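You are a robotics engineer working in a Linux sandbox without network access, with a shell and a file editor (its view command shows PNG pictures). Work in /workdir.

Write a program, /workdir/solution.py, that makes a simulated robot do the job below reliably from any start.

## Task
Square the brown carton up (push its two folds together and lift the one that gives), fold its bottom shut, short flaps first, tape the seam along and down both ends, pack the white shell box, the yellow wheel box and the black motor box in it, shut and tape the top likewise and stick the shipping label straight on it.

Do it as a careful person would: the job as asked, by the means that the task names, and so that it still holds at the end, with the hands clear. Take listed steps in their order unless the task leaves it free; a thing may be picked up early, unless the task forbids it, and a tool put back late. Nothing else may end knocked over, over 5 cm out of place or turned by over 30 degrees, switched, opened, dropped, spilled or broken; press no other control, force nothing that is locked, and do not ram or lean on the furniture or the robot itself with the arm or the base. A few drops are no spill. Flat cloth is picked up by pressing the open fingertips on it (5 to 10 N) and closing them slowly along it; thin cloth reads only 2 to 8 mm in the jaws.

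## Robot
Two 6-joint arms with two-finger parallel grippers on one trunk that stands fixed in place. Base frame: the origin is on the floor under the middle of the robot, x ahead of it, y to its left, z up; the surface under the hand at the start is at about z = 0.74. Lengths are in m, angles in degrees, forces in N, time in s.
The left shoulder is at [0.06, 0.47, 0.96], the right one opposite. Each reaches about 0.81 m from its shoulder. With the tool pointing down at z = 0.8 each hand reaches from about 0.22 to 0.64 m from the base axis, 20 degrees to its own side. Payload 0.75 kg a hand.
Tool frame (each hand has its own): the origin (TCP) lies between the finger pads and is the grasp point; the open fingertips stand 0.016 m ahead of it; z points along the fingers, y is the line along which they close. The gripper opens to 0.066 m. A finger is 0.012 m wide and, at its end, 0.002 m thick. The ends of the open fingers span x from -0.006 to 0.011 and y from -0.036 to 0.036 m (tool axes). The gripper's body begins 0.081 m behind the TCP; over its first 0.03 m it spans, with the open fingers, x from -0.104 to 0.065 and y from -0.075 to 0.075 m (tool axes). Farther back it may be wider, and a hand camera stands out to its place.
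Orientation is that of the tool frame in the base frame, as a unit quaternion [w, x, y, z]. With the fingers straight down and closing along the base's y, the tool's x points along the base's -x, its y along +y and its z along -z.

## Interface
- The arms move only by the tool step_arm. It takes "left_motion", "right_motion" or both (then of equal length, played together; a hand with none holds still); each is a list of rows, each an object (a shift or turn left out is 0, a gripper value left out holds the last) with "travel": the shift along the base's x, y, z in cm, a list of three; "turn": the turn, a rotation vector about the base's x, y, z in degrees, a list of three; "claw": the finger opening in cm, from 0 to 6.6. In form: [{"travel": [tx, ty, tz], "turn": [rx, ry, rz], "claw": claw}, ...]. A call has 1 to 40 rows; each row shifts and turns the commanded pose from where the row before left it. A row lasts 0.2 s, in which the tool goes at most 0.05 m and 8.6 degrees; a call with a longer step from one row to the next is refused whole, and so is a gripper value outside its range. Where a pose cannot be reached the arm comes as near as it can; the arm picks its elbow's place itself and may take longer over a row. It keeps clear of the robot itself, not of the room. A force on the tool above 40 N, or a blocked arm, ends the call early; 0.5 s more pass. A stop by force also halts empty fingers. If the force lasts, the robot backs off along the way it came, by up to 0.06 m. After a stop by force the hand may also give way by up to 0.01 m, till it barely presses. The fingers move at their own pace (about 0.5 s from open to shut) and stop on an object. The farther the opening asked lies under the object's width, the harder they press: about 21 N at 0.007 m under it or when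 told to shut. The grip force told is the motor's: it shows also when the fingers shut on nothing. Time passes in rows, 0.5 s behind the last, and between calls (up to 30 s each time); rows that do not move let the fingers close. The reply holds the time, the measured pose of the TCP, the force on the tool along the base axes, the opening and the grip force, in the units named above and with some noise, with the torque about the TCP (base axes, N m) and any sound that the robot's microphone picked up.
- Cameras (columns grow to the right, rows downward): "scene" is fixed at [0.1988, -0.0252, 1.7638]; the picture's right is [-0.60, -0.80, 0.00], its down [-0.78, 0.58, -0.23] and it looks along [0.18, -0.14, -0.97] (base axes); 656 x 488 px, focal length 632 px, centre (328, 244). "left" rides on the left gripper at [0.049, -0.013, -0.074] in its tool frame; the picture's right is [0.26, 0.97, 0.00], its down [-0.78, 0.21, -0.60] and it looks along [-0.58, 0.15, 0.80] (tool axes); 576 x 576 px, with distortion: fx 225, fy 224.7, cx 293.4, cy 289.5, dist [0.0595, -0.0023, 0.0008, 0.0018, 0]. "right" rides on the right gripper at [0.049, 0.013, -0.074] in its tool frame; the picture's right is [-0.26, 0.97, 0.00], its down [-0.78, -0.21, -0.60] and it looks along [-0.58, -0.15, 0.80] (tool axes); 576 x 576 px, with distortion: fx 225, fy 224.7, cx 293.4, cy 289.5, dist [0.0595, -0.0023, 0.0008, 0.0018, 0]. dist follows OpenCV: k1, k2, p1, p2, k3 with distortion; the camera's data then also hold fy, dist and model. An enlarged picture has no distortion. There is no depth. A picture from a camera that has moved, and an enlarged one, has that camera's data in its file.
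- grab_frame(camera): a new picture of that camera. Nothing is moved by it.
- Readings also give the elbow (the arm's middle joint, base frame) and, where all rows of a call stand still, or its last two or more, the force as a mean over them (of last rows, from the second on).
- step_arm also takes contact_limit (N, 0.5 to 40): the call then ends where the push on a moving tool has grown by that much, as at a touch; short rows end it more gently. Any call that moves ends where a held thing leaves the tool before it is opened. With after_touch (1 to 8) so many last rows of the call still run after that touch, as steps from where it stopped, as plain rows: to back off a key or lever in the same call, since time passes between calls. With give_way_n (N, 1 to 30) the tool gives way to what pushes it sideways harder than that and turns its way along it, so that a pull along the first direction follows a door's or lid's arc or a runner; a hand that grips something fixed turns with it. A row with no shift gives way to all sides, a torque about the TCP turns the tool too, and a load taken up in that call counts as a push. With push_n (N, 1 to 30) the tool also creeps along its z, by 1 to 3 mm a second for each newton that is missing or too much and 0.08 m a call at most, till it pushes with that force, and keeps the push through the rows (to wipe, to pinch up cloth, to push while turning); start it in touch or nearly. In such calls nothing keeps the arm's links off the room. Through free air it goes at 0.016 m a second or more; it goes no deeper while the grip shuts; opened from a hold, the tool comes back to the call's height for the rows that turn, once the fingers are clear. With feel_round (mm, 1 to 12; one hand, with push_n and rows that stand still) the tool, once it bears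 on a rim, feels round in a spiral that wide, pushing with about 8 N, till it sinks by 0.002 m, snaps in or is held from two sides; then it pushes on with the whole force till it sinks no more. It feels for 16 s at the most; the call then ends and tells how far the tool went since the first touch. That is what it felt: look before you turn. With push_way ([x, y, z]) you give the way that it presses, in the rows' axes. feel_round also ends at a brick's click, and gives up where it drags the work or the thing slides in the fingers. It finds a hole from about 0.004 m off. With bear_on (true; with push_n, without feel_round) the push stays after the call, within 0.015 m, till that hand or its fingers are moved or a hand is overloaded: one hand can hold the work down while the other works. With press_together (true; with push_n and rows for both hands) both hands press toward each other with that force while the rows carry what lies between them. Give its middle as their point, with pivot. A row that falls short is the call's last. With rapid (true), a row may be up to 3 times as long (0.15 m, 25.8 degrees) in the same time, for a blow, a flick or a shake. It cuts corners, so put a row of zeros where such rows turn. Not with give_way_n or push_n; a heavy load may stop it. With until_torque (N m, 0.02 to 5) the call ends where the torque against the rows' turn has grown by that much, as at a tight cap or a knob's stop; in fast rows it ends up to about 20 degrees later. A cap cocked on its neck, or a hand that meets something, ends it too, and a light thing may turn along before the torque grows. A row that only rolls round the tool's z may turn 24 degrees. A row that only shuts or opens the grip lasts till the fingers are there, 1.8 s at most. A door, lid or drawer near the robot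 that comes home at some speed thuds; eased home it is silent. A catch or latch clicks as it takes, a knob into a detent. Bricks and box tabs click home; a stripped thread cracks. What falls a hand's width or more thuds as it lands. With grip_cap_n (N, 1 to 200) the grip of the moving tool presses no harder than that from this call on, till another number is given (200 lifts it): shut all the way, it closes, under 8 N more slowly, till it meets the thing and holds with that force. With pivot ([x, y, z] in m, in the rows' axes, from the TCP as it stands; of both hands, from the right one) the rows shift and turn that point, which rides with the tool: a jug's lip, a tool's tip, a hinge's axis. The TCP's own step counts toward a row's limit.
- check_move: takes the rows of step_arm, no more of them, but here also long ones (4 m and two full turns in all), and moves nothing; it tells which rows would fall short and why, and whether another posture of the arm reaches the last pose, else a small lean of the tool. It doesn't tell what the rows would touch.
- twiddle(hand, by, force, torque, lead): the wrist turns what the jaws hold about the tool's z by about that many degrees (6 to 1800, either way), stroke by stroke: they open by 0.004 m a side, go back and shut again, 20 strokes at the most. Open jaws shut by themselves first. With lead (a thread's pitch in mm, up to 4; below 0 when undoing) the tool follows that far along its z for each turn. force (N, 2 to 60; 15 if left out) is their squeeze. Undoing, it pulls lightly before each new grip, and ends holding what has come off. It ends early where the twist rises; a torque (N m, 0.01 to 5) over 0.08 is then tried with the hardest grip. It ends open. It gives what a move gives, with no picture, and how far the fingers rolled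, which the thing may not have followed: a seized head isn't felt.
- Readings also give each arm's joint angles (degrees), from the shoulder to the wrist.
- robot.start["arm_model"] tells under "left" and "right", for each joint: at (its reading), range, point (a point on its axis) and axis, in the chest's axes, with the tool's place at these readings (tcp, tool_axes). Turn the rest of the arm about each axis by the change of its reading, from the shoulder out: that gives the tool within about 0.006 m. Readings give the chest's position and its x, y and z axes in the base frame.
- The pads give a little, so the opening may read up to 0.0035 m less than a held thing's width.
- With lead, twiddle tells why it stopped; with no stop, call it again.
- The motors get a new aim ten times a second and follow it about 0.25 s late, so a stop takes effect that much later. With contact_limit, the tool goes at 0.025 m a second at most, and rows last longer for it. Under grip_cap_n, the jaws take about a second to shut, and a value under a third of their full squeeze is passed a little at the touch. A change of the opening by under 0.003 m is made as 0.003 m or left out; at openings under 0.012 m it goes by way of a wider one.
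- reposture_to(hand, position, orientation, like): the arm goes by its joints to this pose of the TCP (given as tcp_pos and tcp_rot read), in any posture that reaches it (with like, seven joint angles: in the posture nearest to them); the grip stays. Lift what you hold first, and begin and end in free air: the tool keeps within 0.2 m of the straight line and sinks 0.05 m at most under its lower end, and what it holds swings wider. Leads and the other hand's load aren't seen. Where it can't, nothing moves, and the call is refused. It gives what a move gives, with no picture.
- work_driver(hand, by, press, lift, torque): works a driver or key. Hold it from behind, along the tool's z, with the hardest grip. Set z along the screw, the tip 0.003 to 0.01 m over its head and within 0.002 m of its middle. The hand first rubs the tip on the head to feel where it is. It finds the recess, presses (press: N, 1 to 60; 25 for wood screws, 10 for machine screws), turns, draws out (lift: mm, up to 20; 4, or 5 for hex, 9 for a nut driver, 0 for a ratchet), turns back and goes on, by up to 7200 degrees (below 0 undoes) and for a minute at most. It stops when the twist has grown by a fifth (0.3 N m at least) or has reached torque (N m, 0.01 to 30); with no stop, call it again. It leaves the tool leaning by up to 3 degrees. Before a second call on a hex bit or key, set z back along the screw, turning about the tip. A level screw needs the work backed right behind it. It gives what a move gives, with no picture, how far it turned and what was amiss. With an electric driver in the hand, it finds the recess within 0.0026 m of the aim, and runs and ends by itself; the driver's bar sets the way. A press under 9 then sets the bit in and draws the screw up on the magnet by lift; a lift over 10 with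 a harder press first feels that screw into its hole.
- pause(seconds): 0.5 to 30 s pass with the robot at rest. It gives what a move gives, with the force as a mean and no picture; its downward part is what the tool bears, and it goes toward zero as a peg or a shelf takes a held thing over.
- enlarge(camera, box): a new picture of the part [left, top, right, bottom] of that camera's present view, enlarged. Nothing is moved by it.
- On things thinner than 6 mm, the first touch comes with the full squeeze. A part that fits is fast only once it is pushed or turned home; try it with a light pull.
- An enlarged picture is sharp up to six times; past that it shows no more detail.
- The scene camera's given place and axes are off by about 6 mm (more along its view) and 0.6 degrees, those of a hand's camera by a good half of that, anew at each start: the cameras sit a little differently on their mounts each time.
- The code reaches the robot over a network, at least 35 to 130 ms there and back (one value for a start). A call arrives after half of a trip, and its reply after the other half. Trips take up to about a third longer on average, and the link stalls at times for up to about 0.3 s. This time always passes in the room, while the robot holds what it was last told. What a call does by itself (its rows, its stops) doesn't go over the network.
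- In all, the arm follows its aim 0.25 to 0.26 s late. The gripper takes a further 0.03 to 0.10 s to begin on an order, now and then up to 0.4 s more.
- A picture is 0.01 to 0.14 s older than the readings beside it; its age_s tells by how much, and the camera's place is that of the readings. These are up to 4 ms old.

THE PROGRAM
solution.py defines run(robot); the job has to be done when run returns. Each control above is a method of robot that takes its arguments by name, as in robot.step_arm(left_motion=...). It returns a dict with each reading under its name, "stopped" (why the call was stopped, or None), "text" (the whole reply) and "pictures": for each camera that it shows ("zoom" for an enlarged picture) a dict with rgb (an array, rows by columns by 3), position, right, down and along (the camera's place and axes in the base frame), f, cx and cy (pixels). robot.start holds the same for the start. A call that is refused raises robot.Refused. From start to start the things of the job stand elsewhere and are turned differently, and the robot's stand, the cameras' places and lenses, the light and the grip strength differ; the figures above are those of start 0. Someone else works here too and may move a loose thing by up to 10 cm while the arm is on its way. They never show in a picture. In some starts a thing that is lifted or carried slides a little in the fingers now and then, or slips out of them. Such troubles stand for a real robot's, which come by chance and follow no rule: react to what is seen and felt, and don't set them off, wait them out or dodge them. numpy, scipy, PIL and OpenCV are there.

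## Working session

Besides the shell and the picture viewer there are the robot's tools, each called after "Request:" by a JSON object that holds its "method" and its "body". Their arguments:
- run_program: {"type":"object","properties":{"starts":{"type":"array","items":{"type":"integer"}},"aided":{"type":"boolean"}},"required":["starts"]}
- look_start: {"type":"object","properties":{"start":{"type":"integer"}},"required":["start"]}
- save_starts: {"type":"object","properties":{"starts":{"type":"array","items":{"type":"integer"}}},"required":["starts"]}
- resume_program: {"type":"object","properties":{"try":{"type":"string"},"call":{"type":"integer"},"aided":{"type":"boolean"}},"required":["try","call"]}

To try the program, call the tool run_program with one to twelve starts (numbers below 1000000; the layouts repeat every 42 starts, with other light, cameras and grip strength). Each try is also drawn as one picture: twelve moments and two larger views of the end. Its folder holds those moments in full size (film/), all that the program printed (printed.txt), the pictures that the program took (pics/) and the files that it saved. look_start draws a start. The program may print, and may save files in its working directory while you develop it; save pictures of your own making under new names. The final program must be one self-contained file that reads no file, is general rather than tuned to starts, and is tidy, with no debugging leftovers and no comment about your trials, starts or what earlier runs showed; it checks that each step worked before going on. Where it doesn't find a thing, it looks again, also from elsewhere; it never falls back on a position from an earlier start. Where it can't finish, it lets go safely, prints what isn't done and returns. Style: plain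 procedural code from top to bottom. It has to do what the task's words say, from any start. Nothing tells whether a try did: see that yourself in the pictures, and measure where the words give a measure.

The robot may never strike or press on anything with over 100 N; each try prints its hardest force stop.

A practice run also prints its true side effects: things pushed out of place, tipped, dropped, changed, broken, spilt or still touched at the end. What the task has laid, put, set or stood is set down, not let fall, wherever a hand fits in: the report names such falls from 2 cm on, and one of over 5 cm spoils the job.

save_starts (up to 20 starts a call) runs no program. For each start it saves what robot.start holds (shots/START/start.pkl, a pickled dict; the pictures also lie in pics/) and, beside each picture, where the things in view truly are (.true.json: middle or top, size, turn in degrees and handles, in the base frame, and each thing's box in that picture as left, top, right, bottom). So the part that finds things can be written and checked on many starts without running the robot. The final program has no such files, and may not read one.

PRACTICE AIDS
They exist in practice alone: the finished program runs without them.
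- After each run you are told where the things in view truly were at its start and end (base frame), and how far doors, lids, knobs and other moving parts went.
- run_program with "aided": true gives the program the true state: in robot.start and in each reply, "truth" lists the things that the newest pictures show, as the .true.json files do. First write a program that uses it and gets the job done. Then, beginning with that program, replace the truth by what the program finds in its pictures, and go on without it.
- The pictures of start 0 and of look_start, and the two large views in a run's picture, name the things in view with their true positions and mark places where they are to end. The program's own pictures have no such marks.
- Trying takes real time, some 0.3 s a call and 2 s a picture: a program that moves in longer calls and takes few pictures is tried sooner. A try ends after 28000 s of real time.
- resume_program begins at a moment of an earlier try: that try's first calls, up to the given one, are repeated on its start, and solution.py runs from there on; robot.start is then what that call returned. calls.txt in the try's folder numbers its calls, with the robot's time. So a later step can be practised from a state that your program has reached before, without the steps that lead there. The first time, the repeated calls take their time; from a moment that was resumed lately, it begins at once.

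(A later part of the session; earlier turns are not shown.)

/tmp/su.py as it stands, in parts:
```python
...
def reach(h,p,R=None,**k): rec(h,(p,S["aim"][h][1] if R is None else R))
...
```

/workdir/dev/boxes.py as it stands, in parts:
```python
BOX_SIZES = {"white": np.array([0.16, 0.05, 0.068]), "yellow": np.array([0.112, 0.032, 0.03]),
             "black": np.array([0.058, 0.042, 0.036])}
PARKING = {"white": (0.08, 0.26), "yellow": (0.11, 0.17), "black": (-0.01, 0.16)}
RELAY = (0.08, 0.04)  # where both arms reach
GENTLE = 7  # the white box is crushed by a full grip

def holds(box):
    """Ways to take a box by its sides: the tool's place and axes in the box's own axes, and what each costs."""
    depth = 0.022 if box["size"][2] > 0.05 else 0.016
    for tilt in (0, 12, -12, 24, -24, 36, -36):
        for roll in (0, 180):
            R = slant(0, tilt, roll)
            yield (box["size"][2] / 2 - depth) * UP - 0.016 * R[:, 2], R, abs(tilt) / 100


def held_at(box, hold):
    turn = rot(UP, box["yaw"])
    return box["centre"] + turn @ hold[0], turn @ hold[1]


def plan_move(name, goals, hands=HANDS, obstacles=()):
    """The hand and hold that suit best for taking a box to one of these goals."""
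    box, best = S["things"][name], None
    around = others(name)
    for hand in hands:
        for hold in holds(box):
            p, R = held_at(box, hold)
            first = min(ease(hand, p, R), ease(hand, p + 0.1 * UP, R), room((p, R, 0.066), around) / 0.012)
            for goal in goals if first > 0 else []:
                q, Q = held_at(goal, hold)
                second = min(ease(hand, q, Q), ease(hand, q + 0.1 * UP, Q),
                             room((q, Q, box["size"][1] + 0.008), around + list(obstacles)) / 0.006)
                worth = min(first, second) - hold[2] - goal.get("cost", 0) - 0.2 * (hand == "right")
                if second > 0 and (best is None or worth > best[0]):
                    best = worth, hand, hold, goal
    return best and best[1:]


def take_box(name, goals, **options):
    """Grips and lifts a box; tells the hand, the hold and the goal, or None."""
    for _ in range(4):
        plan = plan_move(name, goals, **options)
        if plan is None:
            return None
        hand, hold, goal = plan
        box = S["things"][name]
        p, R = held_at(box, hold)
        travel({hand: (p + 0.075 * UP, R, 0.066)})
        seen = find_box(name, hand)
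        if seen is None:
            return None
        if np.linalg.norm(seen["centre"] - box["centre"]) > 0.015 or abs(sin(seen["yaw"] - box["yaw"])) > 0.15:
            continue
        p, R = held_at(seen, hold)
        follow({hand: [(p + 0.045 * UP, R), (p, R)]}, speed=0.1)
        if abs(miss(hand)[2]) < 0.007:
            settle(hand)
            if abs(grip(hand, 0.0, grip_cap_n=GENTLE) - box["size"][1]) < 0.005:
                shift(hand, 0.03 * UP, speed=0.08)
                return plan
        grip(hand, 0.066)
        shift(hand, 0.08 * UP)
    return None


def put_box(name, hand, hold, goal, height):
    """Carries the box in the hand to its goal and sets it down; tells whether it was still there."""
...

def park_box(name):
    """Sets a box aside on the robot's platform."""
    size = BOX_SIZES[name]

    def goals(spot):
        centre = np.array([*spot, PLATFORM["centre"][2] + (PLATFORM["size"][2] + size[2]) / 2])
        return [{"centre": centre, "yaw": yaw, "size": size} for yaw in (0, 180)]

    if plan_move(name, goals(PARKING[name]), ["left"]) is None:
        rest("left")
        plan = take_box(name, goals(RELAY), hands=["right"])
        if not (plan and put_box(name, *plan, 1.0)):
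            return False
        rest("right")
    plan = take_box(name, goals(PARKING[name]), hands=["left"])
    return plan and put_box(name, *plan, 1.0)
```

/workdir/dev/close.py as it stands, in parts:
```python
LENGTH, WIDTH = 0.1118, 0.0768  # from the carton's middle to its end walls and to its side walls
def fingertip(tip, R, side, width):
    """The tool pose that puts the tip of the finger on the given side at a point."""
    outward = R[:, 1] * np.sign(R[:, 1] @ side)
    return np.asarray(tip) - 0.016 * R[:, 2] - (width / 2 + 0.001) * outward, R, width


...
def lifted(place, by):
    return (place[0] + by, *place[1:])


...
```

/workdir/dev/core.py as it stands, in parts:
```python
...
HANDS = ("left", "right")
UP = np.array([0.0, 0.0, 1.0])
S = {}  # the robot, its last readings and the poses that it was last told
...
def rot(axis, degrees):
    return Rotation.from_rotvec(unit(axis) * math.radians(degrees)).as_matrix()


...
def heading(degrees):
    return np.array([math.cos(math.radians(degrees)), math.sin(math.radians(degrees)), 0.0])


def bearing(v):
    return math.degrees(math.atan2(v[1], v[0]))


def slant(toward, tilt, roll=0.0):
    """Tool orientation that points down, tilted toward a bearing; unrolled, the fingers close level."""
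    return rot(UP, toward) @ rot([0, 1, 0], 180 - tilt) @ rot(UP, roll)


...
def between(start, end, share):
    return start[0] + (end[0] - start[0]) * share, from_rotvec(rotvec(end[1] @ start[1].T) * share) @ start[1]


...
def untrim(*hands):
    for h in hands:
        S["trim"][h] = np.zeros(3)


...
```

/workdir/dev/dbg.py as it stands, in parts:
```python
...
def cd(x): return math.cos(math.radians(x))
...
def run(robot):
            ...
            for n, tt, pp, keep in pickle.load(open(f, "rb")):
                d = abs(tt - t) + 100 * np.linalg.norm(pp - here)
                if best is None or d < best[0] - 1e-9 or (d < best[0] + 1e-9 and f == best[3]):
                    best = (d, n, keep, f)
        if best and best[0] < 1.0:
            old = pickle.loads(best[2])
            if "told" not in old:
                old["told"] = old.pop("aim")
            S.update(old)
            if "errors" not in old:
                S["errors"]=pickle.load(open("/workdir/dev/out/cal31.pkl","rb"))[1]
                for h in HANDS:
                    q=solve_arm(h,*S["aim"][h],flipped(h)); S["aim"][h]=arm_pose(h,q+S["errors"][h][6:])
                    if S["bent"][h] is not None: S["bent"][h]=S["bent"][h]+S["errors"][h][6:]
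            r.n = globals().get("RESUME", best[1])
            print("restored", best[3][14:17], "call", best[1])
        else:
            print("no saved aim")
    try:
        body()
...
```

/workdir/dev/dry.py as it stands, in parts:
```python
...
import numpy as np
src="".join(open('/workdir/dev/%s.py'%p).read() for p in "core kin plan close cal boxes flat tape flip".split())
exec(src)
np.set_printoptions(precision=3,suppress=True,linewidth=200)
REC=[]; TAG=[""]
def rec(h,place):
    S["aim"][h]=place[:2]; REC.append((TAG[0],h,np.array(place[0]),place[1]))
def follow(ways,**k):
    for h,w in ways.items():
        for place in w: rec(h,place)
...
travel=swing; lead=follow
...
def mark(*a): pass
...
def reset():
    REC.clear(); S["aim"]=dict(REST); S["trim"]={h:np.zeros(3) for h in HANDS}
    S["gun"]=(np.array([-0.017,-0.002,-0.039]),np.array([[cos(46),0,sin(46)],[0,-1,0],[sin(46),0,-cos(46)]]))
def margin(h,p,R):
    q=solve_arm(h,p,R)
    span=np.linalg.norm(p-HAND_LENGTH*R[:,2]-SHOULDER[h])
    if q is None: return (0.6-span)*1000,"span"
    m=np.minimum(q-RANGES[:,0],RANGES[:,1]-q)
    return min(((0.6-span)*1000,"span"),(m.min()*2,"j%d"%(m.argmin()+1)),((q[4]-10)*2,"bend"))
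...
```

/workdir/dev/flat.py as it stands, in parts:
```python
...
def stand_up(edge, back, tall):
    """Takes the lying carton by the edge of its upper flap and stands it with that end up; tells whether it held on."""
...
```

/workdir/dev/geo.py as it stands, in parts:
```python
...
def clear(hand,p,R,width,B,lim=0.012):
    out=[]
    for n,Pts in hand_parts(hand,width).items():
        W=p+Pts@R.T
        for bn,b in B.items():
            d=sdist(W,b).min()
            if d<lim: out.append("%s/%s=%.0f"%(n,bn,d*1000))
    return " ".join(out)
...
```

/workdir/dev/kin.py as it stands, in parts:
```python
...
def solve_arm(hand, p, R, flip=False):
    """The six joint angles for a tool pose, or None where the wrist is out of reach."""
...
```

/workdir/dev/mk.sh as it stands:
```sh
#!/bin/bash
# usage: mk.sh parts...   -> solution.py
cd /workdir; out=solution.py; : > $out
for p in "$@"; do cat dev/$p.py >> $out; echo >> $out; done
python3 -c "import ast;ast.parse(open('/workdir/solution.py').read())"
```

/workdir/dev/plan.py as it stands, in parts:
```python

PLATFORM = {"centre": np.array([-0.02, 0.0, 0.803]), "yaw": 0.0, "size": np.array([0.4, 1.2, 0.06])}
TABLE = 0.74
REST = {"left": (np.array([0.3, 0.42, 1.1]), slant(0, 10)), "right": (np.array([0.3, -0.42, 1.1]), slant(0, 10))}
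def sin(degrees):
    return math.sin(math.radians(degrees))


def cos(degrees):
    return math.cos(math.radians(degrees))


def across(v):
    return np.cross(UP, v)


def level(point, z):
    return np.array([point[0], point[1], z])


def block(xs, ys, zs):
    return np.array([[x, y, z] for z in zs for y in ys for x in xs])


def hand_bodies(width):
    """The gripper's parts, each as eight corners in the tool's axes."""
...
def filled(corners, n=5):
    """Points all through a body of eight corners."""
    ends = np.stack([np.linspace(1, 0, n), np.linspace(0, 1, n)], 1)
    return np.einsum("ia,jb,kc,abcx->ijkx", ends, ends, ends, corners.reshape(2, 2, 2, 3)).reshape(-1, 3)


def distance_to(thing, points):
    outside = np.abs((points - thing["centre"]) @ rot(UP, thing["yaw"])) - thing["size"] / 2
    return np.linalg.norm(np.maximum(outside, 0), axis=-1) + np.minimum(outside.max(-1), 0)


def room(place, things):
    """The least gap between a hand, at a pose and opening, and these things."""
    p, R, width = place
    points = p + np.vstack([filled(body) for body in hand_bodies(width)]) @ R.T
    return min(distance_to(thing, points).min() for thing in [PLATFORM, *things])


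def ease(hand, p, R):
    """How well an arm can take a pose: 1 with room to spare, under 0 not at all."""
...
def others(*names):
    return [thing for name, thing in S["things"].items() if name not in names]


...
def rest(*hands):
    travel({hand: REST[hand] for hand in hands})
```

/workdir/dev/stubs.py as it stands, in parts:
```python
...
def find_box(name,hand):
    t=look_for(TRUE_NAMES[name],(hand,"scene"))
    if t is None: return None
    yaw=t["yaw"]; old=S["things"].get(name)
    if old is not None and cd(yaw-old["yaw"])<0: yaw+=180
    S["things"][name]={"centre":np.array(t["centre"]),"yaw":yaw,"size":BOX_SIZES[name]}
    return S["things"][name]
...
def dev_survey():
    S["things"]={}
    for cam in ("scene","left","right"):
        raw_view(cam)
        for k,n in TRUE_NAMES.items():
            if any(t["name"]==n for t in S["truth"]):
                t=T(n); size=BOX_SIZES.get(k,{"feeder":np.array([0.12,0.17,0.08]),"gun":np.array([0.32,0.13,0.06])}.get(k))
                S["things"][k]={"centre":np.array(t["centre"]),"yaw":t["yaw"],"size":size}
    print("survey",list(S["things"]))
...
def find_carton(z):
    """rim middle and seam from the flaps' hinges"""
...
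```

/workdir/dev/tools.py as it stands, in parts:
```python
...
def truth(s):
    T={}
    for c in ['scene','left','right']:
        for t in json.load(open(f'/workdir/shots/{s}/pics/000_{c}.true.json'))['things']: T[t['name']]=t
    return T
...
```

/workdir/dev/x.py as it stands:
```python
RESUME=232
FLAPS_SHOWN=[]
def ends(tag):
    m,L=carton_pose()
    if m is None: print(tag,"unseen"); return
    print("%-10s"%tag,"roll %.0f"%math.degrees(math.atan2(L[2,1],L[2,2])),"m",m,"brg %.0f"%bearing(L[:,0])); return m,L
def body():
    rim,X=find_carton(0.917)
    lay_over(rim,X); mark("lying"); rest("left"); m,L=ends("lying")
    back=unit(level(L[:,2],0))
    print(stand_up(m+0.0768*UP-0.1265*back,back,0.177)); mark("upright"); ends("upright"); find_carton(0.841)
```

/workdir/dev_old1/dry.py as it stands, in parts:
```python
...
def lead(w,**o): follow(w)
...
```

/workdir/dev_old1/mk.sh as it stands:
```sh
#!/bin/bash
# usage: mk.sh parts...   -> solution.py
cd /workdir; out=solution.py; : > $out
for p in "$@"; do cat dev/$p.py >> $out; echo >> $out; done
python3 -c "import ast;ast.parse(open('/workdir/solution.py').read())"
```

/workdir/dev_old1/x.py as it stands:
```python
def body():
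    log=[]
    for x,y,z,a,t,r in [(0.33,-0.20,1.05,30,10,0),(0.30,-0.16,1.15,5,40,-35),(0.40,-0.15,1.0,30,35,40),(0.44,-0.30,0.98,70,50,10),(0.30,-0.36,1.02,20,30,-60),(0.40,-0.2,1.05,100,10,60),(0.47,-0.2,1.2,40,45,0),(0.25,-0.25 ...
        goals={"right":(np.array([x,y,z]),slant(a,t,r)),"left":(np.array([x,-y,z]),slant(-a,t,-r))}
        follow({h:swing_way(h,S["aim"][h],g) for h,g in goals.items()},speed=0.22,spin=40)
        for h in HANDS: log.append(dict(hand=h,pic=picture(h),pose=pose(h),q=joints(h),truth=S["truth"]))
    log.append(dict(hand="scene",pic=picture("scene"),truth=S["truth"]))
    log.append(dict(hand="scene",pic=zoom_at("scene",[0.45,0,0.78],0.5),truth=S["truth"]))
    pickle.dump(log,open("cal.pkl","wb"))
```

```bash
cd /workdir
python3 - <<'E'
s=open('/workdir/dev/plan.py').read()
s=s.replace('PLATFORM = {"centre": np.array([-0.02, 0.0, 0.803]), "yaw": 0.0,','PLATFORM = {"centre": np.array([-0.02, 0.0, 0.803]), "axes": np.eye(3),')
s=s.replace('@ rot(UP, thing["yaw"]))','@ thing["axes"])')
open('/workdir/dev/plan.py','w').write(s)
E
cat > /tmp/pk.py <<'E'
exec(open('/workdir/dev/dry.py').read().split('if __name__')[0])
def boards(rim,X,longs,shorts=0):
    out=[]
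    for o,half,length,a in ((X,LENGTH,0.15,shorts),(-X,LENGTH,0.15,shorts),(across(X),WIDTH,0.22,longs),(-across(X),WIDTH,0.22,longs)):
        A=np.column_stack([across(o),-o,UP]); 
        out.append(dict(centre=rim+half*o-0.05*UP,axes=A,size=np.array([length,0.0035,0.1])))
        B=rot(across(o),-a)@A
        out.append(dict(centre=rim+half*o+0.038*B[:,2],axes=B,size=np.array([length,0.0035,0.076])))
    return out
def room2(place,things):
    p,R,w=place
    pts=[p+filled(b,14)@R.T for b in hand_bodies(w)]
    return min((distance_to(t,q).min(),i,j) for j,t in enumerate(things) for i,q in enumerate(pts))
rim=np.array([0.362,-0.138,0.841]); X=heading(-44.6); U=across(X)
if __name__=="__main__":
  for name,s,depth in (("black",0.066,0.016),("yellow",-0.04,0.016),("white",0,0.022)):
    size=BOX_SIZES[name]
    for longs in (-30,-40,-50):
      res=[]
      for off in ((0.032,0.036,0.04) if name!="white" else (0.02,0.024,)):
        best=[]
        for lean in (0,5,8,12,16,20):
         for tilt in (0,8,-8,16,-16,24,-24,30,-30):
          for roll in (0,180):
            A=rot(X,lean)@np.column_stack([X,U,UP])
            low=size[2]/2*cos(lean)+size[1]/2*sin(lean)
            c=level(rim+s*X+off*U,0.749+low)
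            R=A@slant(0,tilt,roll); p=c+A[:,2]*(size[2]/2-depth)-0.016*R[:,2]
            r=room2((p,R,min(size[1]+0.012,0.066)),boards(rim,X,longs))
            best.append((round(r[0],4),lean,tilt,roll,r[1],r[2]))
        best.sort(reverse=True); res.append((off,best[0]))
      print(name,longs,res)
E
python3 /tmp/pk.py | sed 's/np.float64//g'
```

```text
black -30 [(0.032, ((0.0031), 16, 24, 180, 0, 5)), (0.036, ((0.004), 20, 24, 180, 0, 7)), (0.04, ((0.0028), 20, 24, 180, 6, 4))]
black -40 [(0.032, ((0.0067), 16, 24, 180, 6, 4)), (0.036, ((0.0041), 20, 30, 0, 0, 7)), (0.04, ((0.0028), 20, 24, 180, 6, 4))]
black -50 [(0.032, ((0.0067), 16, 24, 180, 6, 4)), (0.036, ((0.0041), 20, 30, 0, 0, 6)), (0.04, ((0.0028), 20, 24, 180, 6, 4))]
yellow -30 [(0.032, ((0.0057), 16, -8, 0, 0, 7)), (0.036, ((0.0037), 16, -8, 0, 0, 5)), (0.04, ((0.0063), 20, -8, 0, 0, 7))]
yellow -40 [(0.032, ((0.0057), 16, -8, 0, 0, 6)), (0.036, ((0.0088), 16, -8, 0, 0, 5)), (0.04, ((0.0063), 20, -8, 0, 0, 6))]
yellow -50 [(0.032, ((0.0081), 12, -8, 0, 0, 5)), (0.036, ((0.0096), 16, -8, 0, 0, 6)), (0.04, ((0.0063), 20, -8, 0, 0, 6))]
white -30 [(0.02, ((0.0144), 8, 8, 0, 4, 4)), (0.024, ((0.0151), 12, 8, 0, 4, 4))]
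white -40 [(0.02, ((0.0154), 12, 8, 0, 0, 7)), (0.024, ((0.0151), 12, 8, 0, 4, 4))]
white -50 [(0.02, ((0.0183), 12, 8, 0, 0, 7)), (0.024, ((0.0151), 12, 8, 0, 4, 4))]
```

```bash
cd /workdir; cat > dev/pack.py <<'E'


def astride(rim, seam, finger, *stages):
    """Both hands astride the long flaps, with the tip of the outer (1) or inner (-1) finger so far out and up from the crease."""
    ways = {}
    for hand, out, R in (("left", across(seam), slant(bearing(seam), 36)), ("right", -across(seam), slant(bearing(-seam), 24, 180))):
        ways[hand] = [fingertip(rim + (WIDTH + aside) * out + up * UP, R, finger * out, width) for aside, up, width in stages]
    return ways


def spread_flaps(rim, seam):
    """Bends both long flaps outward at once, to make room for the hand."""
    def arc(*angles):
        return astride(rim, seam, -1, *[(0.06 * sin(angle), 0.06 * cos(angle), 0.044) for angle in angles])

    travel({hand: lifted(way[0], 0.035 * UP) for hand, way in arc(-12).items()}, rim[2] + 0.13)
    follow(arc(-12, 0, 20, 40, 60, 80, 100), speed=0.08)
    follow({hand: way + [lifted(way[-1], 0.06 * UP)] for hand, way in arc(70, 45, 30).items()})


def raise_flaps(rim, seam):
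    """Brings the long flaps upright again."""
    travel({hand: way[0] for hand, way in astride(rim, seam, 1, (0.076, 0.09, 0.066)).items()}, rim[2] + 0.13)
    follow(astride(rim, seam, 1, (0.076, 0.03, 0.066), (0.05, 0.04, 0.06), (0.028, 0.052, 0.048), (0.005, 0.06, 0.036),
                   (-0.02, 0.06, 0.03), (0.014, 0.062, 0.03), (0.014, 0.12, 0.03)), speed=0.08)
E
sed -i 's/tape flip"/tape flip pack"/' dev/dry.py
cat >> dev/dry.py <<'E'
E
python3 - <<'E'
s=open('/workdir/dev/dry.py').read()
s=s.replace('REC.append((TAG[0],h,np.array(place[0]),place[1]))','REC.append((TAG[0],h,np.array(place[0]),place[1])); WID.append(place[2] if len(place)>2 else None)')
s=s.replace('REC=[]; TAG=[""]','REC=[]; WID=[]; TAG=[""]').replace('REC.clear();','REC.clear(); WID.clear();')
s=s.replace('if __name__','''def reach(h,p,R=None,**k): rec(h,(p,S["aim"][h][1] if R is None else R))
go=reach
def shift(h,by,**k): rec(h,(S["aim"][h][0]+by,S["aim"][h][1]))
def opening(h): return 0.003
def pause(s): pass
def way_of(h):
    out=[]; w=0.066
    for (t,hh,p,R),x in zip(REC,WID):
        if hh==h: w=w if x is None else x; out.append((p,R,w))
    return out
def check(h,things=()):
    way=way_of(h); worst=(999,""); prev=None; jump=0; rm=(1,0)
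    for k,(a,b) in enumerate(zip(way,way[1:])):
        rm=min(rm,(room(b,things),k+1))
        for s in np.linspace(0,1,8):
            p,R=between(a,b,s); q=solve_arm(h,p,R); worst=min(worst,(*margin(h,p,R),k))
            if q is not None:
                if prev is not None: jump=max(jump,np.abs(q-prev).max())
                prev=q
    return "%4.0f%-4s@%d j%3.0f room %.3f@%d"%(*worst,jump,*rm)
def cloud(place,n=7): return place[0]+np.vstack([filled(b,n) for b in hand_bodies(place[2])])@place[1].T
def apart():
    from scipy.spatial import cKDTree
    return min((round(cKDTree(cloud(a)).query(cloud(b))[0].min(),3),k) for k,(a,b) in enumerate(zip(way_of("left"),way_of("right"))))
def boards(rim,X,longs=None,shorts=0):
    out=[]
    for o,half,length,a in ((X,LENGTH,0.15,shorts),(-X,LENGTH,0.15,shorts),(across(X),WIDTH,0.22,longs),(-across(X),WIDTH,0.22,longs)):
        A=np.column_stack([across(o),-o,UP])
        out.append(dict(centre=rim+half*o-0.05*UP,axes=A,size=np.array([length,0.0035,0.1])))
        if a is None: continue
        B=rot(across(o),-a)@A
        out.append(dict(centre=rim+half*o+0.038*B[:,2],axes=B,size=np.array([length,0.0035,0.076])))
    return out
if __name__''')
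open('/workdir/dev/dry.py','w').write(s)
E
cat > /tmp/sp.py <<'E'
exec(open('/workdir/dev/dry.py').read().split('if __name__')[0])
for x,y,b in [(0.362,-0.138,-44.6),(0.39,-0.13,-42),(0.37,-0.165,-42),(0.37,-0.13,-52),(0.37,-0.13,-36)]:
  rim=np.array([x,y,0.841]); X=heading(b)
  for f in (spread_flaps,raise_flaps):
    reset(); f(rim,X); print(f.__name__,check("left",boards(rim,X)),check("right",boards(rim,X)),apart())
print([solve_arm("right",*w[:2]).round() for w in way_of("right")[:2]])
E
python3 /tmp/sp.py
```

```text
spread_flaps   37bend@6 j  1 room 0.007@1   84bend@6 j  2 room 0.045@7 (np.float64(0.06), 0)
raise_flaps   37span@6 j  1 room -0.001@2   96j5  @6 j  1 room 0.028@1 (np.float64(0.014), 5)
spread_flaps   39bend@6 j  1 room 0.007@1   92bend@6 j  1 room 0.045@7 (np.float64(0.06), 0)
raise_flaps   31span@6 j  1 room -0.001@2   89j5  @6 j  1 room 0.028@1 (np.float64(0.014), 5)
spread_flaps   23span@0 j  1 room 0.007@1   90bend@6 j  2 room 0.045@7 (np.float64(0.06), 0)
raise_flaps   12span@6 j  2 room -0.001@2   91j5  @6 j  2 room 0.028@1 (np.float64(0.014), 5)
spread_flaps   38span@10 j  1 room 0.007@1   76bend@6 j  2 room 0.042@7 (np.float64(0.06), 0)
raise_flaps   33span@6 j  1 room -0.001@2   94bend@0 j  1 room 0.028@1 (np.float64(0.014), 5)
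spread_flaps   35bend@6 j  1 room 0.007@1   92j5  @10 j  1 room 0.045@7 (np.float64(0.06), 0)
raise_flaps   43span@6 j  1 room -0.001@2   86j5  @6 j  1 room 0.028@1 (np.float64(0.014), 5)
[array([ 32.,   6., 108.,  23.,  76.,  60.]), array([ 32.,  12., 113.,  24.,  66.,  56.])]
```

```bash
cd /workdir; sed -i 's/fingertip(rim + (WIDTH + aside) \* out + up \* UP, R, finger \* out, width)/fingertip(rim - 0.045 * seam + (WIDTH + aside) * out + up * UP, R, finger * out, width)/; s/slant(bearing(seam), 36)), ("right", -across(seam), slant(bearing(-seam), 24, 180))/slant(bearing(seam), 32)), ("right", -across(seam), slant(bearing(-seam), 30, 180))/' dev/pack.py; python3 /tmp/sp.py
```

```text
spread_flaps   36bend@6 j  1 room 0.007@7   84bend@6 j  1 room 0.017@7 (np.float64(0.063), 0)
raise_flaps   51bend@0 j  1 room 0.004@1  100j5  @6 j  1 room 0.015@2 (np.float64(0.015), 5)
spread_flaps   38bend@6 j  1 room 0.007@7   92bend@6 j  1 room 0.033@1 (np.float64(0.063), 0)
raise_flaps   53bend@0 j  1 room 0.004@1   92j5  @6 j  1 room 0.015@2 (np.float64(0.015), 5)
spread_flaps   44bend@6 j  1 room 0.007@7   90j3  @6 j  1 room 0.030@7 (np.float64(0.063), 0)
raise_flaps   38span@6 j  1 room 0.004@1   94j5  @6 j  1 room 0.015@2 (np.float64(0.015), 5)
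spread_flaps   42bend@6 j  1 room 0.007@7   74bend@6 j  1 room 0.014@7 (np.float64(0.063), 0)
raise_flaps   52bend@0 j  1 room 0.004@1   91bend@0 j  1 room 0.015@2 (np.float64(0.015), 5)
spread_flaps   36bend@6 j  1 room 0.007@7   94j5  @10 j  1 room 0.033@1 (np.float64(0.063), 0)
raise_flaps   53bend@0 j  1 room 0.004@1   88j5  @6 j  1 room 0.015@2 (np.float64(0.015), 5)
[array([ 35.,   6., 111.,  29.,  76.,  61.]), array([ 35.,  12., 116.,  31.,  66.,  55.])]
```

```bash
cd /workdir; sed -i 's/rim - 0.045 \* seam + (WIDTH/rim - 0.025 * seam + (WIDTH/' dev/pack.py; python3 /tmp/sp.py | head -6
cat > dev/x.py <<'E'
RESUME=258
FLAPS_SHOWN=[]
def body():
    rim,X=find_carton(0.841)
    spread_flaps(rim,X); mark("spread"); rim,X=find_carton(0.841); pause(20); rim,X=find_carton(0.841)
    raise_flaps(rim,X); mark("raised"); rim,X=find_carton(0.841)
E
bash dev/mk.sh core kin plan close cal boxes flat tape flip pack dbg gundbg stubs x
```

```text
spread_flaps   43bend@6 j  1 room 0.012@7   87bend@6 j  1 room 0.031@7 (np.float64(0.063), 0)
raise_flaps   45span@6 j  1 room 0.004@2   97j5  @6 j  1 room 0.018@2 (np.float64(0.015), 5)
spread_flaps   44bend@6 j  1 room 0.012@7   95bend@6 j  1 room 0.034@1 (np.float64(0.063), 0)
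raise_flaps   40span@6 j  1 room 0.004@2   89j5  @6 j  1 room 0.018@2 (np.float64(0.015), 5)
spread_flaps   32span@0 j  1 room 0.012@7   93j3  @6 j  1 room 0.034@1 (np.float64(0.063), 0)
raise_flaps   20span@6 j  2 room 0.004@2   91j5  @6 j  1 room 0.018@2 (np.float64(0.015), 5)
```

Request:
{"method": "resume_program", "body": {"try": "089_start2", "call": 258, "aided": true}}

```text
start 2: the program ran to its end; ended at 508 s after 13 calls; force stops 0; side effects: sold shell is still touched; sold wheels is still touched; sold motor is still touched; picture: runs/090_start2/film.png
truly, at the start (base frame, m): brown carton middle [0.361, -0.221, 0.742], turned -95.0 degrees; white shell box middle [0.459, -0.053, 0.774], turned -176.0 degrees; brown carton inside top [0.317, -0.217, 0.818], turned -95.0 degrees; yellow wheel box middle [0.319, -0.005, 0.755], turned -122.0 degrees; black motor box middle [0.43, 0.104, 0.758], turned 174.0 degrees; shipping label middle [0.535, 0.117, 0.815], turned -91.0 degrees; brown carton back top flap middle [0.435, -0.379, 0.751], turned to 0.0 degrees (shut 90.0, open 0.0); brown carton back wall middle [0.347, -0.37, 0.751], turned to 178.0 degrees (shut 90.0, open 0.0); brown carton back bottom flap middle [0.259, -0.362, 0.751], turned to 0.0 degrees (shut 90.0, open 0.0); brown carton front top flap middle [0.45, -0.23, 0.742], turned to 0.0 degrees (shut 90.0, open 0.0); brown carton left top flap middle [0.449, -0.194, 0.748], turned to 0.0 degrees (shut 90.0, open 0.0); red tape gun middle [0.439, -0.599, 0.769], turned 7.0 degrees; brown carton left wall middle [0.365, -0.186, 0.748], turned to 2.0 degrees (shut 90.0, open 0.0); brown carton left bottom flap middle [0.28, -0.178, 0.748], turned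 to 0.0 degrees (shut 90.0, open 0.0); label feeder middle [0.573, 0.116, 0.777], turned -91.0 degrees; brown carton front bottom flap middle [0.273, -0.213, 0.742], turned to 0.0 degrees (shut 90.0, open 0.0)
truly, at the end (base frame, m): brown carton middle [0.416, -0.085, 0.792], turned -45.0 degrees; white shell box middle [0.064, 0.262, 0.867], turned 1.0 degrees; yellow wheel box middle [0.106, 0.173, 0.848], turned 1.0 degrees; shipping label middle [0.535, 0.117, 0.815], turned -91.0 degrees; brown carton back top flap middle [0.305, -0.195, 0.881], turned to -4.0 degrees (shut 90.0, open 0.0); brown carton front top flap middle [0.423, -0.079, 0.88], turned to -13.5 degrees (shut 90.0, open 0.0); brown carton left top flap middle [0.282, -0.061, 0.877], turned to -0.0 degrees (shut 90.0, open 0.0); brown carton right top flap middle [0.441, -0.218, 0.877], turned to 0.0 degrees (shut 90.0, open 0.0); brown carton back wall middle [0.307, -0.193, 0.793], turned to 89.3 degrees (shut 90.0, open 0.0); brown carton left wall middle [0.282, -0.061, 0.792], turned to 90.7 degrees (shut 90.0, open 0.0); brown carton front bottom flap middle [0.389, -0.112, 0.742], turned to 90.2 degrees (shut 90.0, open 0.0); brown carton right wall middle [0.441, -0.218, 0.792], turned to 90.7 degrees (shut 90.0, open 0.0); brown carton back bottom flap middle [0.334, -0.166, 0.742], turned to 89.9 degrees (shut 90.0, open 0.0); brown carton left bottom flap middle [0.309, -0.088, 0.746], turned to 89.8 degrees (shut 90.0, open 0.0); brown carton right bottom flap middle [0.415, -0.191, 0.746], turned to 89.9 degrees (shut 90.0, open 0.0); label feeder middle [0.573, 0.116, 0.777], turned -91.0 degrees
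truly, parts that move: brown carton back top flap turns from 90 (shut) to 0 (open) degrees: 0 at the start, -102.6 to 1 on the way, -4 at the end; brown carton back wall turns from 90 (shut) to 0 (open) degrees: 178 at the start, 89.3 to 178 on the way, 89.3 at the end; brown carton back bottom flap turns from 90 (shut) to 0 (open) degrees: 0 at the start, 0 to 90.1 on the way, 89.9 at the end; brown carton front top flap turns from 90 (shut) to 0 (open) degrees: 0 at the start, -101.5 to 1.3 on the way, -13.5 at the end; brown carton left top flap turns from 90 (shut) to 0 (open) degrees: 0 at the start, 0 to 0 on the way, -0 at the end; brown carton left wall turns from 90 (shut) to 0 (open) degrees: 2 at the start, 2 to 90.7 on the way, 90.7 at the end; brown carton left bottom flap turns from 90 (shut) to 0 (open) degrees: 0 at the start, 0 to 90 on the way, 89.8 at the end; brown carton front bottom flap turns from 90 (shut) to 0 (open) degrees: 0 at the start, 0 to 90.3 on the way, 90.2 at the end
restored 089 call 260
   carton 0.359 -0.137 z=0.841 brg -44.6 b=-12 f=1 l=-0 r=0 th [90.7, 90.7] spread 0.0040
## MARK spread call 263 t=478.4
   carton 0.361 -0.134 z=0.841 brg -44.6 b=-51 f=-51 l=-0 r=0 th [90.7, 90.7] spread 0.0040
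   carton 0.361 -0.134 z=0.841 brg -44.6 b=-51 f=-51 l=-0 r=0 th [90.7] spread 0.0040
## MARK raised call 270 t=508.3
   carton 0.357 -0.139 z=0.841 brg -44.6 b=-4 f=-14 l=-0 r=0 th [90.7, 90.7] spread 0.0040
## END call 271
```

```bash
cd /workdir; python3 - <<'E'
s=open('dev/pack.py').read()
i=s.index('def raise_flaps')
s=s[:i]+'''def raise_flaps(rim, seam):
    """Brings the long flaps upright again."""
    def ways(*stages):
        return astride(rim, seam, 1, *stages)

    travel({hand: way[0] for hand, way in ways((0.076, 0.09, 0.066)).items()}, rim[2] + 0.13)
    follow(ways((0.076, 0.033, 0.066), (0.05, 0.043, 0.06), (0.028, 0.054, 0.048), (0.005, 0.06, 0.036)), speed=0.08)
    lead(ways(*[(-0.014, 0.06, 0.03)] * 3), speed=0.08)
    untrim(*HANDS)
    follow(ways((0.014, 0.062, 0.03), (0.014, 0.12, 0.03)))


def boards(rim, seam, spread):
    """The walls and top flaps of the open carton."""
    parts = []
    for out, half, length, angle in ((seam, LENGTH, 0.15, 0), (-seam, LENGTH, 0.15, 0),
                                     (across(seam), WIDTH, 0.22, spread), (-across(seam), WIDTH, 0.22, spread)):
        wall = np.column_stack([across(out), -out, UP])
        flap = rot(across(out), angle) @ wall
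        parts += [solid(rim + half * out - 0.05 * UP, wall, (length, 0.0035, 0.1)),
                  solid(rim + half * out + 0.038 * flap[:, 2], flap, (length, 0.0035, 0.076))]
    return parts


def berths(name, rim, seam):
    """How a box is to land in the carton, either way round; it leans a little, which keeps the hand off the side wall."""
    along, aside, lean = BERTHS[name]
    size = BOX_SIZES[name]
    centre = level(rim + along * seam + aside * across(seam), FLOOR + (size[2] * cos(lean) + size[1] * abs(sin(lean))) / 2)
    return [solid(centre, rot(seam, lean) @ rot(UP, bearing(seam) + turn), size) for turn in (0, 180)]
'''
s=s.replace('\n\ndef astride','''

FLOOR = TABLE + 0.008  # of the upright carton
BERTHS = {"black": (0.066, 0.03, 14), "yellow": (-0.04, 0.033, 14), "white": (0.0, -0.026, -4)}  # along, aside, lean


def astride''',1)
open('dev/pack.py','w').write(s)
s=open('dev/plan.py').read()
s=s.replace('def block(','''def solid(centre, axes, size):
    return {"centre": np.asarray(centre, float), "axes": axes, "size": np.asarray(size, float)}


def block(''')
open('dev/plan.py','w').write(s)
s=open('dev/boxes.py').read()
s=s.replace('''PARKING = {"white": (0.08, 0.26), "yellow": (0.11, 0.17), "black": (-0.01, 0.16)}
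RELAY = (0.08, 0.04)  # where both arms reach
''','''PARKING = {"white": (-0.075, 0.02), "yellow": (0.02, 0.02), "black": (0.1, 0.02)}  # on the platform, where both arms reach
''')
s=s.replace('(0, 12, -12, 24, -24, 36, -36)','(0, 8, -8, 16, -16, 24, -24, 36, -36)')
s=s.replace('''    turn = rot(UP, box["yaw"])
    return box["centre"] + turn @ hold[0], turn @ hold[1]''','''    return box["centre"] + box["axes"] @ hold[0], box["axes"] @ hold[1]''')
s=s.replace('''                worth = min(first, second) - hold[2] - goal.get("cost", 0) - 0.2 * (hand == "right")''','''                worth = min(first, second) - hold[2]''')
s=s.replace('abs(sin(seen["yaw"] - box["yaw"])) > 0.15','seen["axes"][:, 0] @ box["axes"][:, 0] < cos(9)')
i=s.index('def park_box')
s=s[:i]+'''def park_box(name):
    """Sets a box aside on the robot's platform."""
    size = BOX_SIZES[name]
    centre = [*PARKING[name], PLATFORM["centre"][2] + (PLATFORM["size"][2] + size[2]) / 2]
    plan = take_box(name, [solid(centre, rot(UP, yaw), size) for yaw in (90, -90)])
    return plan and put_box(name, *plan, 0.96)
'''
s=s.replace('''        travel({hand: (p + 0.075 * UP, R, 0.066)})''','''        rest(*[other for other in HANDS if other != hand])
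        travel({hand: (p + 0.075 * UP, R, 0.066)})''')
open('dev/boxes.py','w').write(s)
s=open('dev/plan.py').read()
s=s.replace('''    travel({hand: REST[hand] for hand in hands})''','''    away = {hand: REST[hand] for hand in hands if np.linalg.norm(S["aim"][hand][0] - REST[hand][0]) > 0.01}
    if away:
        travel(away)''')
open('dev/plan.py','w').write(s)
s=open('dev/stubs.py').read()
s=s.replace('''cd(yaw-old["yaw"])<0''','''heading(yaw)@old["axes"][:,0]<0''').replace('''{"centre":np.array(t["centre"]),"yaw":yaw,"size":BOX_SIZES[name]}''','''solid(t["centre"],rot(UP,yaw),BOX_SIZES[name])''').replace('''{"centre":np.array(t["centre"]),"yaw":t["yaw"],"size":size}''','''solid(t["centre"],rot(UP,t["yaw"]),size)''')
open('dev/stubs.py','w').write(s)
s=open('dev/dbg.py').read()
s=s.replace('''            S.update(old)
''','''            S.update(old)
            for t in S.get("things",{}).values():
                if "axes" not in t: t["axes"]=rot(UP,t["yaw"])
''')
open('dev/dbg.py','w').write(s)
s=open('dev/dry.py').read()
i=s.index('def boards(');j=s.index('if __name__')
s=s[:i]+s[j:]
open('dev/dry.py','w').write(s)
E
cat > /tmp/pk2.py <<'E'
exec(open('/workdir/dev/dry.py').read().split('if __name__')[0])
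import sys; sys.path.insert(0,'/workdir/dev')
from tools import truth
NAMES={"white":"white shell box","yellow":"yellow wheel box","black":"black motor box"}
def parked(name,yaw=90):
    size=BOX_SIZES[name]; return solid([*PARKING[name],0.833+size[2]/2],rot(UP,yaw),size)
def tell(plan,name):
    if plan is None: return "NONE"
    hand,hold,goal=plan
    a=held_at(S["things"][name],hold); b=held_at(goal,hold)
    return "%s t%.0f e%.1f/%.1f"%(hand[0],hold[2]*100,ease(hand,*a),ease(hand,*b))
for x,y,b in [(0.362,-0.138,-44.6),(0.39,-0.13,-42),(0.37,-0.165,-42),(0.37,-0.13,-52),(0.37,-0.13,-36)]:
    rim=np.array([x,y,0.841]); X=heading(b); S["things"]={n:parked(n) for n in NAMES}; out=[]
    for n in ("black","yellow","white"):
        plan=plan_move(n,berths(n,rim,X),["right"],boards(rim,X,51)); out.append(tell(plan,n))
        if plan:
            pl=held_at(plan[2],plan[1]); out.append("r%.4f %s %s"%(room((*pl,BOX_SIZES[n][1]+0.012),boards(rim,X,51)),solve_arm("right",*held_at(S["things"][n],plan[1]))[3:].round(),solve_arm("right",*pl)[3:].round())); S["things"][n]=plan[2]
    print(out)
for s in range(42):
    T=truth(s); S["things"]={n:solid(T[m]["centre"],rot(UP,T[m]["yaw"]),BOX_SIZES[n]) for n,m in NAMES.items() if m in T}
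    if "label feeder" in T: S["things"]["feeder"]=solid(T["label feeder"]["centre"],rot(UP,T["label feeder"]["yaw"]),[0.12,0.17,0.08])
    out=[]; todo=[n for n in NAMES if n in S["things"]]
    while todo:
        for n in todo:
            plan=plan_move(n,[parked(n,90),parked(n,-90)])
            if plan: break
        out.append(n[0]+":"+tell(plan,n)); todo.remove(n); S["things"][n]=parked(n)
    if "NONE" in str(out) or min(float(v) for o in out for v in o.split("e")[-1].split("/"))<0.5: print(s,out)
E
time python3 /tmp/pk2.py
```

```text
['r t0 e1.0/1.0', 'r0.0012 [ 0. 68. -5.] [ 3. 34. 81.]', 'r t8 e1.0/1.0', 'r0.0098 [ 1. 80.  4.] [13. 33. 82.]', 'r t0 e1.0/1.0', 'r0.0046 [-0. 75. 15.] [  0.  57. -88.]']
['r t0 e1.0/1.0', 'r0.0012 [ 0. 68. -5.] [ 4. 38. 77.]', 'r t8 e1.0/1.0', 'r0.0098 [ 1. 80.  4.] [14. 37. 78.]', 'r t0 e1.0/1.0', 'r0.0046 [-0. 75. 15.] [-0. 60. 88.]']
['r t0 e1.0/1.0', 'r0.0012 [ 0. 68. -5.] [ 6. 33. 73.]', 'r t8 e1.0/1.0', 'r0.0098 [ 1. 80.  4.] [16. 32. 74.]', 'r t0 e1.0/1.0', 'r0.0046 [-0. 75. 15.] [-0. 55. 87.]']
['r t0 e1.0/1.0', 'r0.0012 [ 0. 68. -5.] [-1. 34. 92.]', 'r t8 e1.0/1.0', 'r0.0098 [ 1. 80.  4.] [ 9. 33. 93.]', 'r t0 e1.0/1.0', 'r0.0046 [-0. 75. 15.] [  1.  58. -81.]']
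['r t0 e1.0/1.0', 'r0.0012 [ 0. 68. -5.] [ 6. 37. 71.]', 'r t8 e1.0/1.0', 'r0.0098 [ 1. 80.  4.] [16. 36. 72.]', 'r t0 e1.0/1.0', 'r0.0046 [-0. 75. 15.] [-1. 58. 84.]']
3 ['w:l t0 e1.0/1.0', 'b:l t0 e1.0/1.0', 'y:NONE']
8 ['w:l t0 e1.0/1.0', 'b:l t8 e1.0/1.0', 'y:NONE']
10 ['w:l t16 e1.0/1.0', 'y:l t0 e1.0/1.0', 'b:NONE']
16 ['w:r t24 e0.6/1.0', 'y:l t0 e1.0/1.0', 'b:l t24 e0.2/1.0']
20 ['w:l t0 e1.0/1.0', 'y:l t0 e1.0/1.0', 'b:NONE']
21 ['w:l t0 e1.0/1.0', 'b:l t24 e1.0/1.0', 'y:NONE']
22 ['w:l t16 e1.0/1.0', 'y:l t24 e0.3/1.0', 'b:l t0 e1.0/1.0']
23 ['w:l t36 e0.4/0.6', 'y:l t0 e1.0/1.0', 'b:l t0 e1.0/1.0']
27 ['w:l t0 e1.0/1.0', 'y:l t0 e1.0/1.0', 'b:NONE']
29 ['w:l t36 e0.2/0.6', 'y:l t0 e1.0/1.0', 'b:l t0 e1.0/1.0']
33 ['w:r t8 e1.0/1.0', 'b:l t16 e0.6/1.0', 'y:NONE']
37 ['w:l t0 e1.0/1.0', 'y:l t0 e1.0/1.0', 'b:l t24 e0.2/1.0']
40 ['w:l t0 e1.0/1.0', 'b:l t0 e1.0/1.0', 'y:NONE']
real	0m19.155s
user	0m19.104s
sys	0m0.156s
```

```bash
cd /workdir; python3 - <<'E'
s=open('dev/pack.py').read()
s=s.replace('''        parts += [solid(rim + half * out - 0.05 * UP, wall, (length, 0.0035, 0.1)),
                  solid(rim + half * out + 0.038 * flap[:, 2], flap, (length, 0.0035, 0.076))]''','''        parts += [solid(rim + half * out + axes @ [0, -0.03, up], axes, (length, 0.0635, height))
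                  for axes, up, height in ((wall, -0.05, 0.1), (flap, 0.038, 0.076))]''')
s=s.replace('"""The walls and top flaps of the open carton."""','"""The walls and top flaps of the open carton, thickened outward."""')
open('dev/pack.py','w').write(s)
E
cat > /tmp/pk3.py <<'E'
exec(open('/tmp/pk2.py').read().split('for s in range(42)')[0])
for s,n in ((3,"yellow"),(8,"yellow"),(10,"black"),(20,"black"),(21,"yellow"),(27,"black"),(33,"yellow"),(40,"yellow"),(16,"black"),(37,"black"),(29,"white"),(23,"white")):
    T=truth(s); S["things"]={k:parked(k) for k in NAMES}; t=T[NAMES[n]]; box=S["things"][n]=solid(t["centre"],rot(UP,t["yaw"]),BOX_SIZES[n])
    f=T.get("label feeder")
    if f: S["things"]["feeder"]=solid(f["centre"],rot(UP,f["yaw"]),[0.12,0.17,0.08])
    best=[]
    for hand in HANDS:
      for hold in holds(box):
        p,R=held_at(box,hold); a=(ease(hand,p,R),ease(hand,p+0.1*UP,R),room((p,R,0.066),others(n))/0.012)
        best.append((round(min(a),2),hand[0],hold[2],np.round(a,1)))
    best.sort(key=lambda b:-b[0]); print(s,n,t["centre"],t["yaw"],f and f["centre"],best[0])
E
python3 /tmp/pk3.py | sed 's/np.float64//g'
```

```text
['NONE', 'r t8 e1.0/1.0', 'r0.0098 [ 1. 80.  4.] [13. 33. 82.]', 'r t0 e1.0/1.0', 'r0.0046 [-0. 75. 15.] [  0.  57. -88.]']
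['NONE', 'r t8 e1.0/1.0', 'r0.0098 [ 1. 80.  4.] [14. 37. 78.]', 'r t0 e1.0/1.0', 'r0.0046 [-0. 75. 15.] [-0. 60. 88.]']
['NONE', 'r t8 e1.0/1.0', 'r0.0098 [ 1. 80.  4.] [16. 32. 74.]', 'r t0 e1.0/1.0', 'r0.0046 [-0. 75. 15.] [-0. 55. 87.]']
['NONE', 'r t8 e1.0/1.0', 'r0.0098 [ 1. 80.  4.] [ 9. 33. 93.]', 'r t0 e1.0/1.0', 'r0.0046 [-0. 75. 15.] [  1.  58. -81.]']
['NONE', 'r t8 e1.0/1.0', 'r0.0098 [ 1. 80.  4.] [16. 36. 72.]', 'r t0 e1.0/1.0', 'r0.0046 [-0. 75. 15.] [-1. 58. 84.]']
3 yellow [0.393, 0.131, 0.755] -79.0 [0.524, 0.156, 0.777] ((-0.42), 'l', 0.36, array([ 0.9,  1. , -0.4]))
8 yellow [0.389, 0.282, 0.755] 78.0 [0.52, 0.302, 0.777] ((0.12), 'l', 0.36, array([1. , 1. , 0.1]))
10 black [0.542, -0.059, 0.758] 160.0 None ((-0.03), 'r', 0.36, array([-0. ,  0.2, 15.2]))
20 black [0.568, 0.14, 0.758] 54.0 None (-1.0, 'l', 0.0, array([-1. , -1. , 26.3]))
21 yellow [0.383, 0.248, 0.755] -106.0 [0.498, 0.241, 0.777] ((-1.42), 'l', 0.36, array([ 1. ,  1. , -1.4]))
27 black [0.396, 0.258, 0.758] -70.0 [0.524, 0.308, 0.777] ((-0.14), 'l', 0.36, array([ 1. ,  1. , -0.1]))
33 yellow [0.226, -0.003, 0.755] 93.0 [0.464, 0.125, 0.777] ((-0.91), 'l', 0.24, array([-0. ,  0. , -0.9]))
40 yellow [0.41, 0.303, 0.755] -87.0 [0.546, 0.245, 0.777] ((0.57), 'l', 0.36, array([1. , 1. , 0.6]))
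16 black [0.375, 0.129, 0.758] 121.0 [0.507, 0.096, 0.777] ((0.08), 'l', 0.24, array([0.2, 0.9, 0.1]))
37 black [0.566, 0.056, 0.758] -66.0 None ((0.62), 'l', 0.36, array([ 0.6,  1. , 23.6]))
29 white [0.557, 0.024, 0.774] 0.0 [0.614, 0.151, 0.777] ((0.17), 'l', 0.36, array([0.2, 0.2, 1. ]))
23 white [0.531, 0.02, 0.774] -177.0 [0.544, 0.198, 0.777] ((0.35), 'l', 0.36, array([0.4, 0.4, 5.5]))
```

```bash
cd /workdir; cat > /tmp/pk4.py <<'E'
exec(open('/tmp/pk2.py').read().split('for x,y,b in')[0])
rim=np.array([0.362,-0.138,0.841]); X=heading(-44.6); S["things"]={n:parked(n) for n in NAMES}
n="black"; box=S["things"][n]
for along in (0.066,0.056):
  BERTHS["black"]=(along,0.03,14)
  for hold in holds(box):
    for g in berths(n,rim,X):
        p,R=held_at(box,hold); q,Q=held_at(g,hold)
        r=room((q,Q,0.05),boards(rim,X,51))
        if r>-0.003: print(along,hold[2],np.round([ease("right",p,R),ease("right",p+0.1*UP,R),room((p,R,0.066),others(n)),ease("right",q,Q),r],4),solve_arm("right",p,R),solve_arm("right",q,Q))
E
python3 /tmp/pk4.py
```

```text
0.066 0.24 [-0.067  -0.1836  0.0172  1.      0.0079] [ 84.3214  20.0058 104.9134   4.4479  31.262  171.0054] [ 50.6867  34.4049 100.1598 -40.1974  41.2279 -51.8944]
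0.066 0.24 [ 0.2231 -1.      0.0172  1.      0.0079] [ 86.0394  55.4601  40.5453  -1.6921 107.9365  -4.1404] [ 50.6867  34.4049 100.1598 -40.1974  41.2279 -51.8944]
0.066 0.36 [ 0.0197  1.      0.0159  1.     -0.0028] [ 83.7155  16.9264 115.5011  17.5872  12.2949 -22.2992] [ 55.6593  38.7297  97.136  -51.745   51.347  141.0224]
0.066 0.36 [-1.     -1.      0.0159  1.     -0.0028] None [ 55.6593  38.7297  97.136  -51.745   51.347  141.0224]
0.056 0.16 [-0.2246 -0.271   0.0181  1.      0.0069] [ 84.6921  23.4067  96.9434   2.1138  43.7345 173.369 ] [ 48.2822  32.5931 101.1228 -28.745   36.6371 -63.3245]
0.056 0.16 [0.8757 0.2198 0.0181 1.     0.0069] [85.8362 46.3047 56.0561 -1.149  93.5984 -4.0751] [ 48.2822  32.5931 101.1228 -28.745   36.6371 -63.3245]
0.056 0.24 [1.     1.     0.0172 1.     0.0061] [ 84.3214  20.0058 104.9134   4.4479  31.262   -8.9946] [ 52.0039  34.5433  99.88   -39.9817  41.9412 129.0514]
0.056 0.24 [-0.067  -0.1836  0.0172  1.      0.0026] [ 84.3214  20.0058 104.9134   4.4479  31.262  171.0054] [ 52.0039  34.5433  99.88   -39.9817  41.9412 -50.9486]
0.056 0.24 [ 0.2231 -1.      0.0172  1.      0.0026] [ 86.0394  55.4601  40.5453  -1.6921 107.9365  -4.1404] [ 52.0039  34.5433  99.88   -39.9817  41.9412 -50.9486]
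0.056 0.24 [-0.3906 -1.      0.0172  1.      0.0061] [ 86.0394  55.4601  40.5453  -1.6921 107.9365 175.8596] [ 52.0039  34.5433  99.88   -39.9817  41.9412 129.0514]
0.056 0.36 [ 0.0197  1.      0.0159  1.     -0.0028] [ 83.7155  16.9264 115.5011  17.5872  12.2949 -22.2992] [ 56.9272  38.9775  96.6109 -51.1011  52.2118 141.4489]
0.056 0.36 [-1.     -1.      0.0159  1.     -0.0028] None [ 56.9272  38.9775  96.6109 -51.1011  52.2118 141.4489]
```

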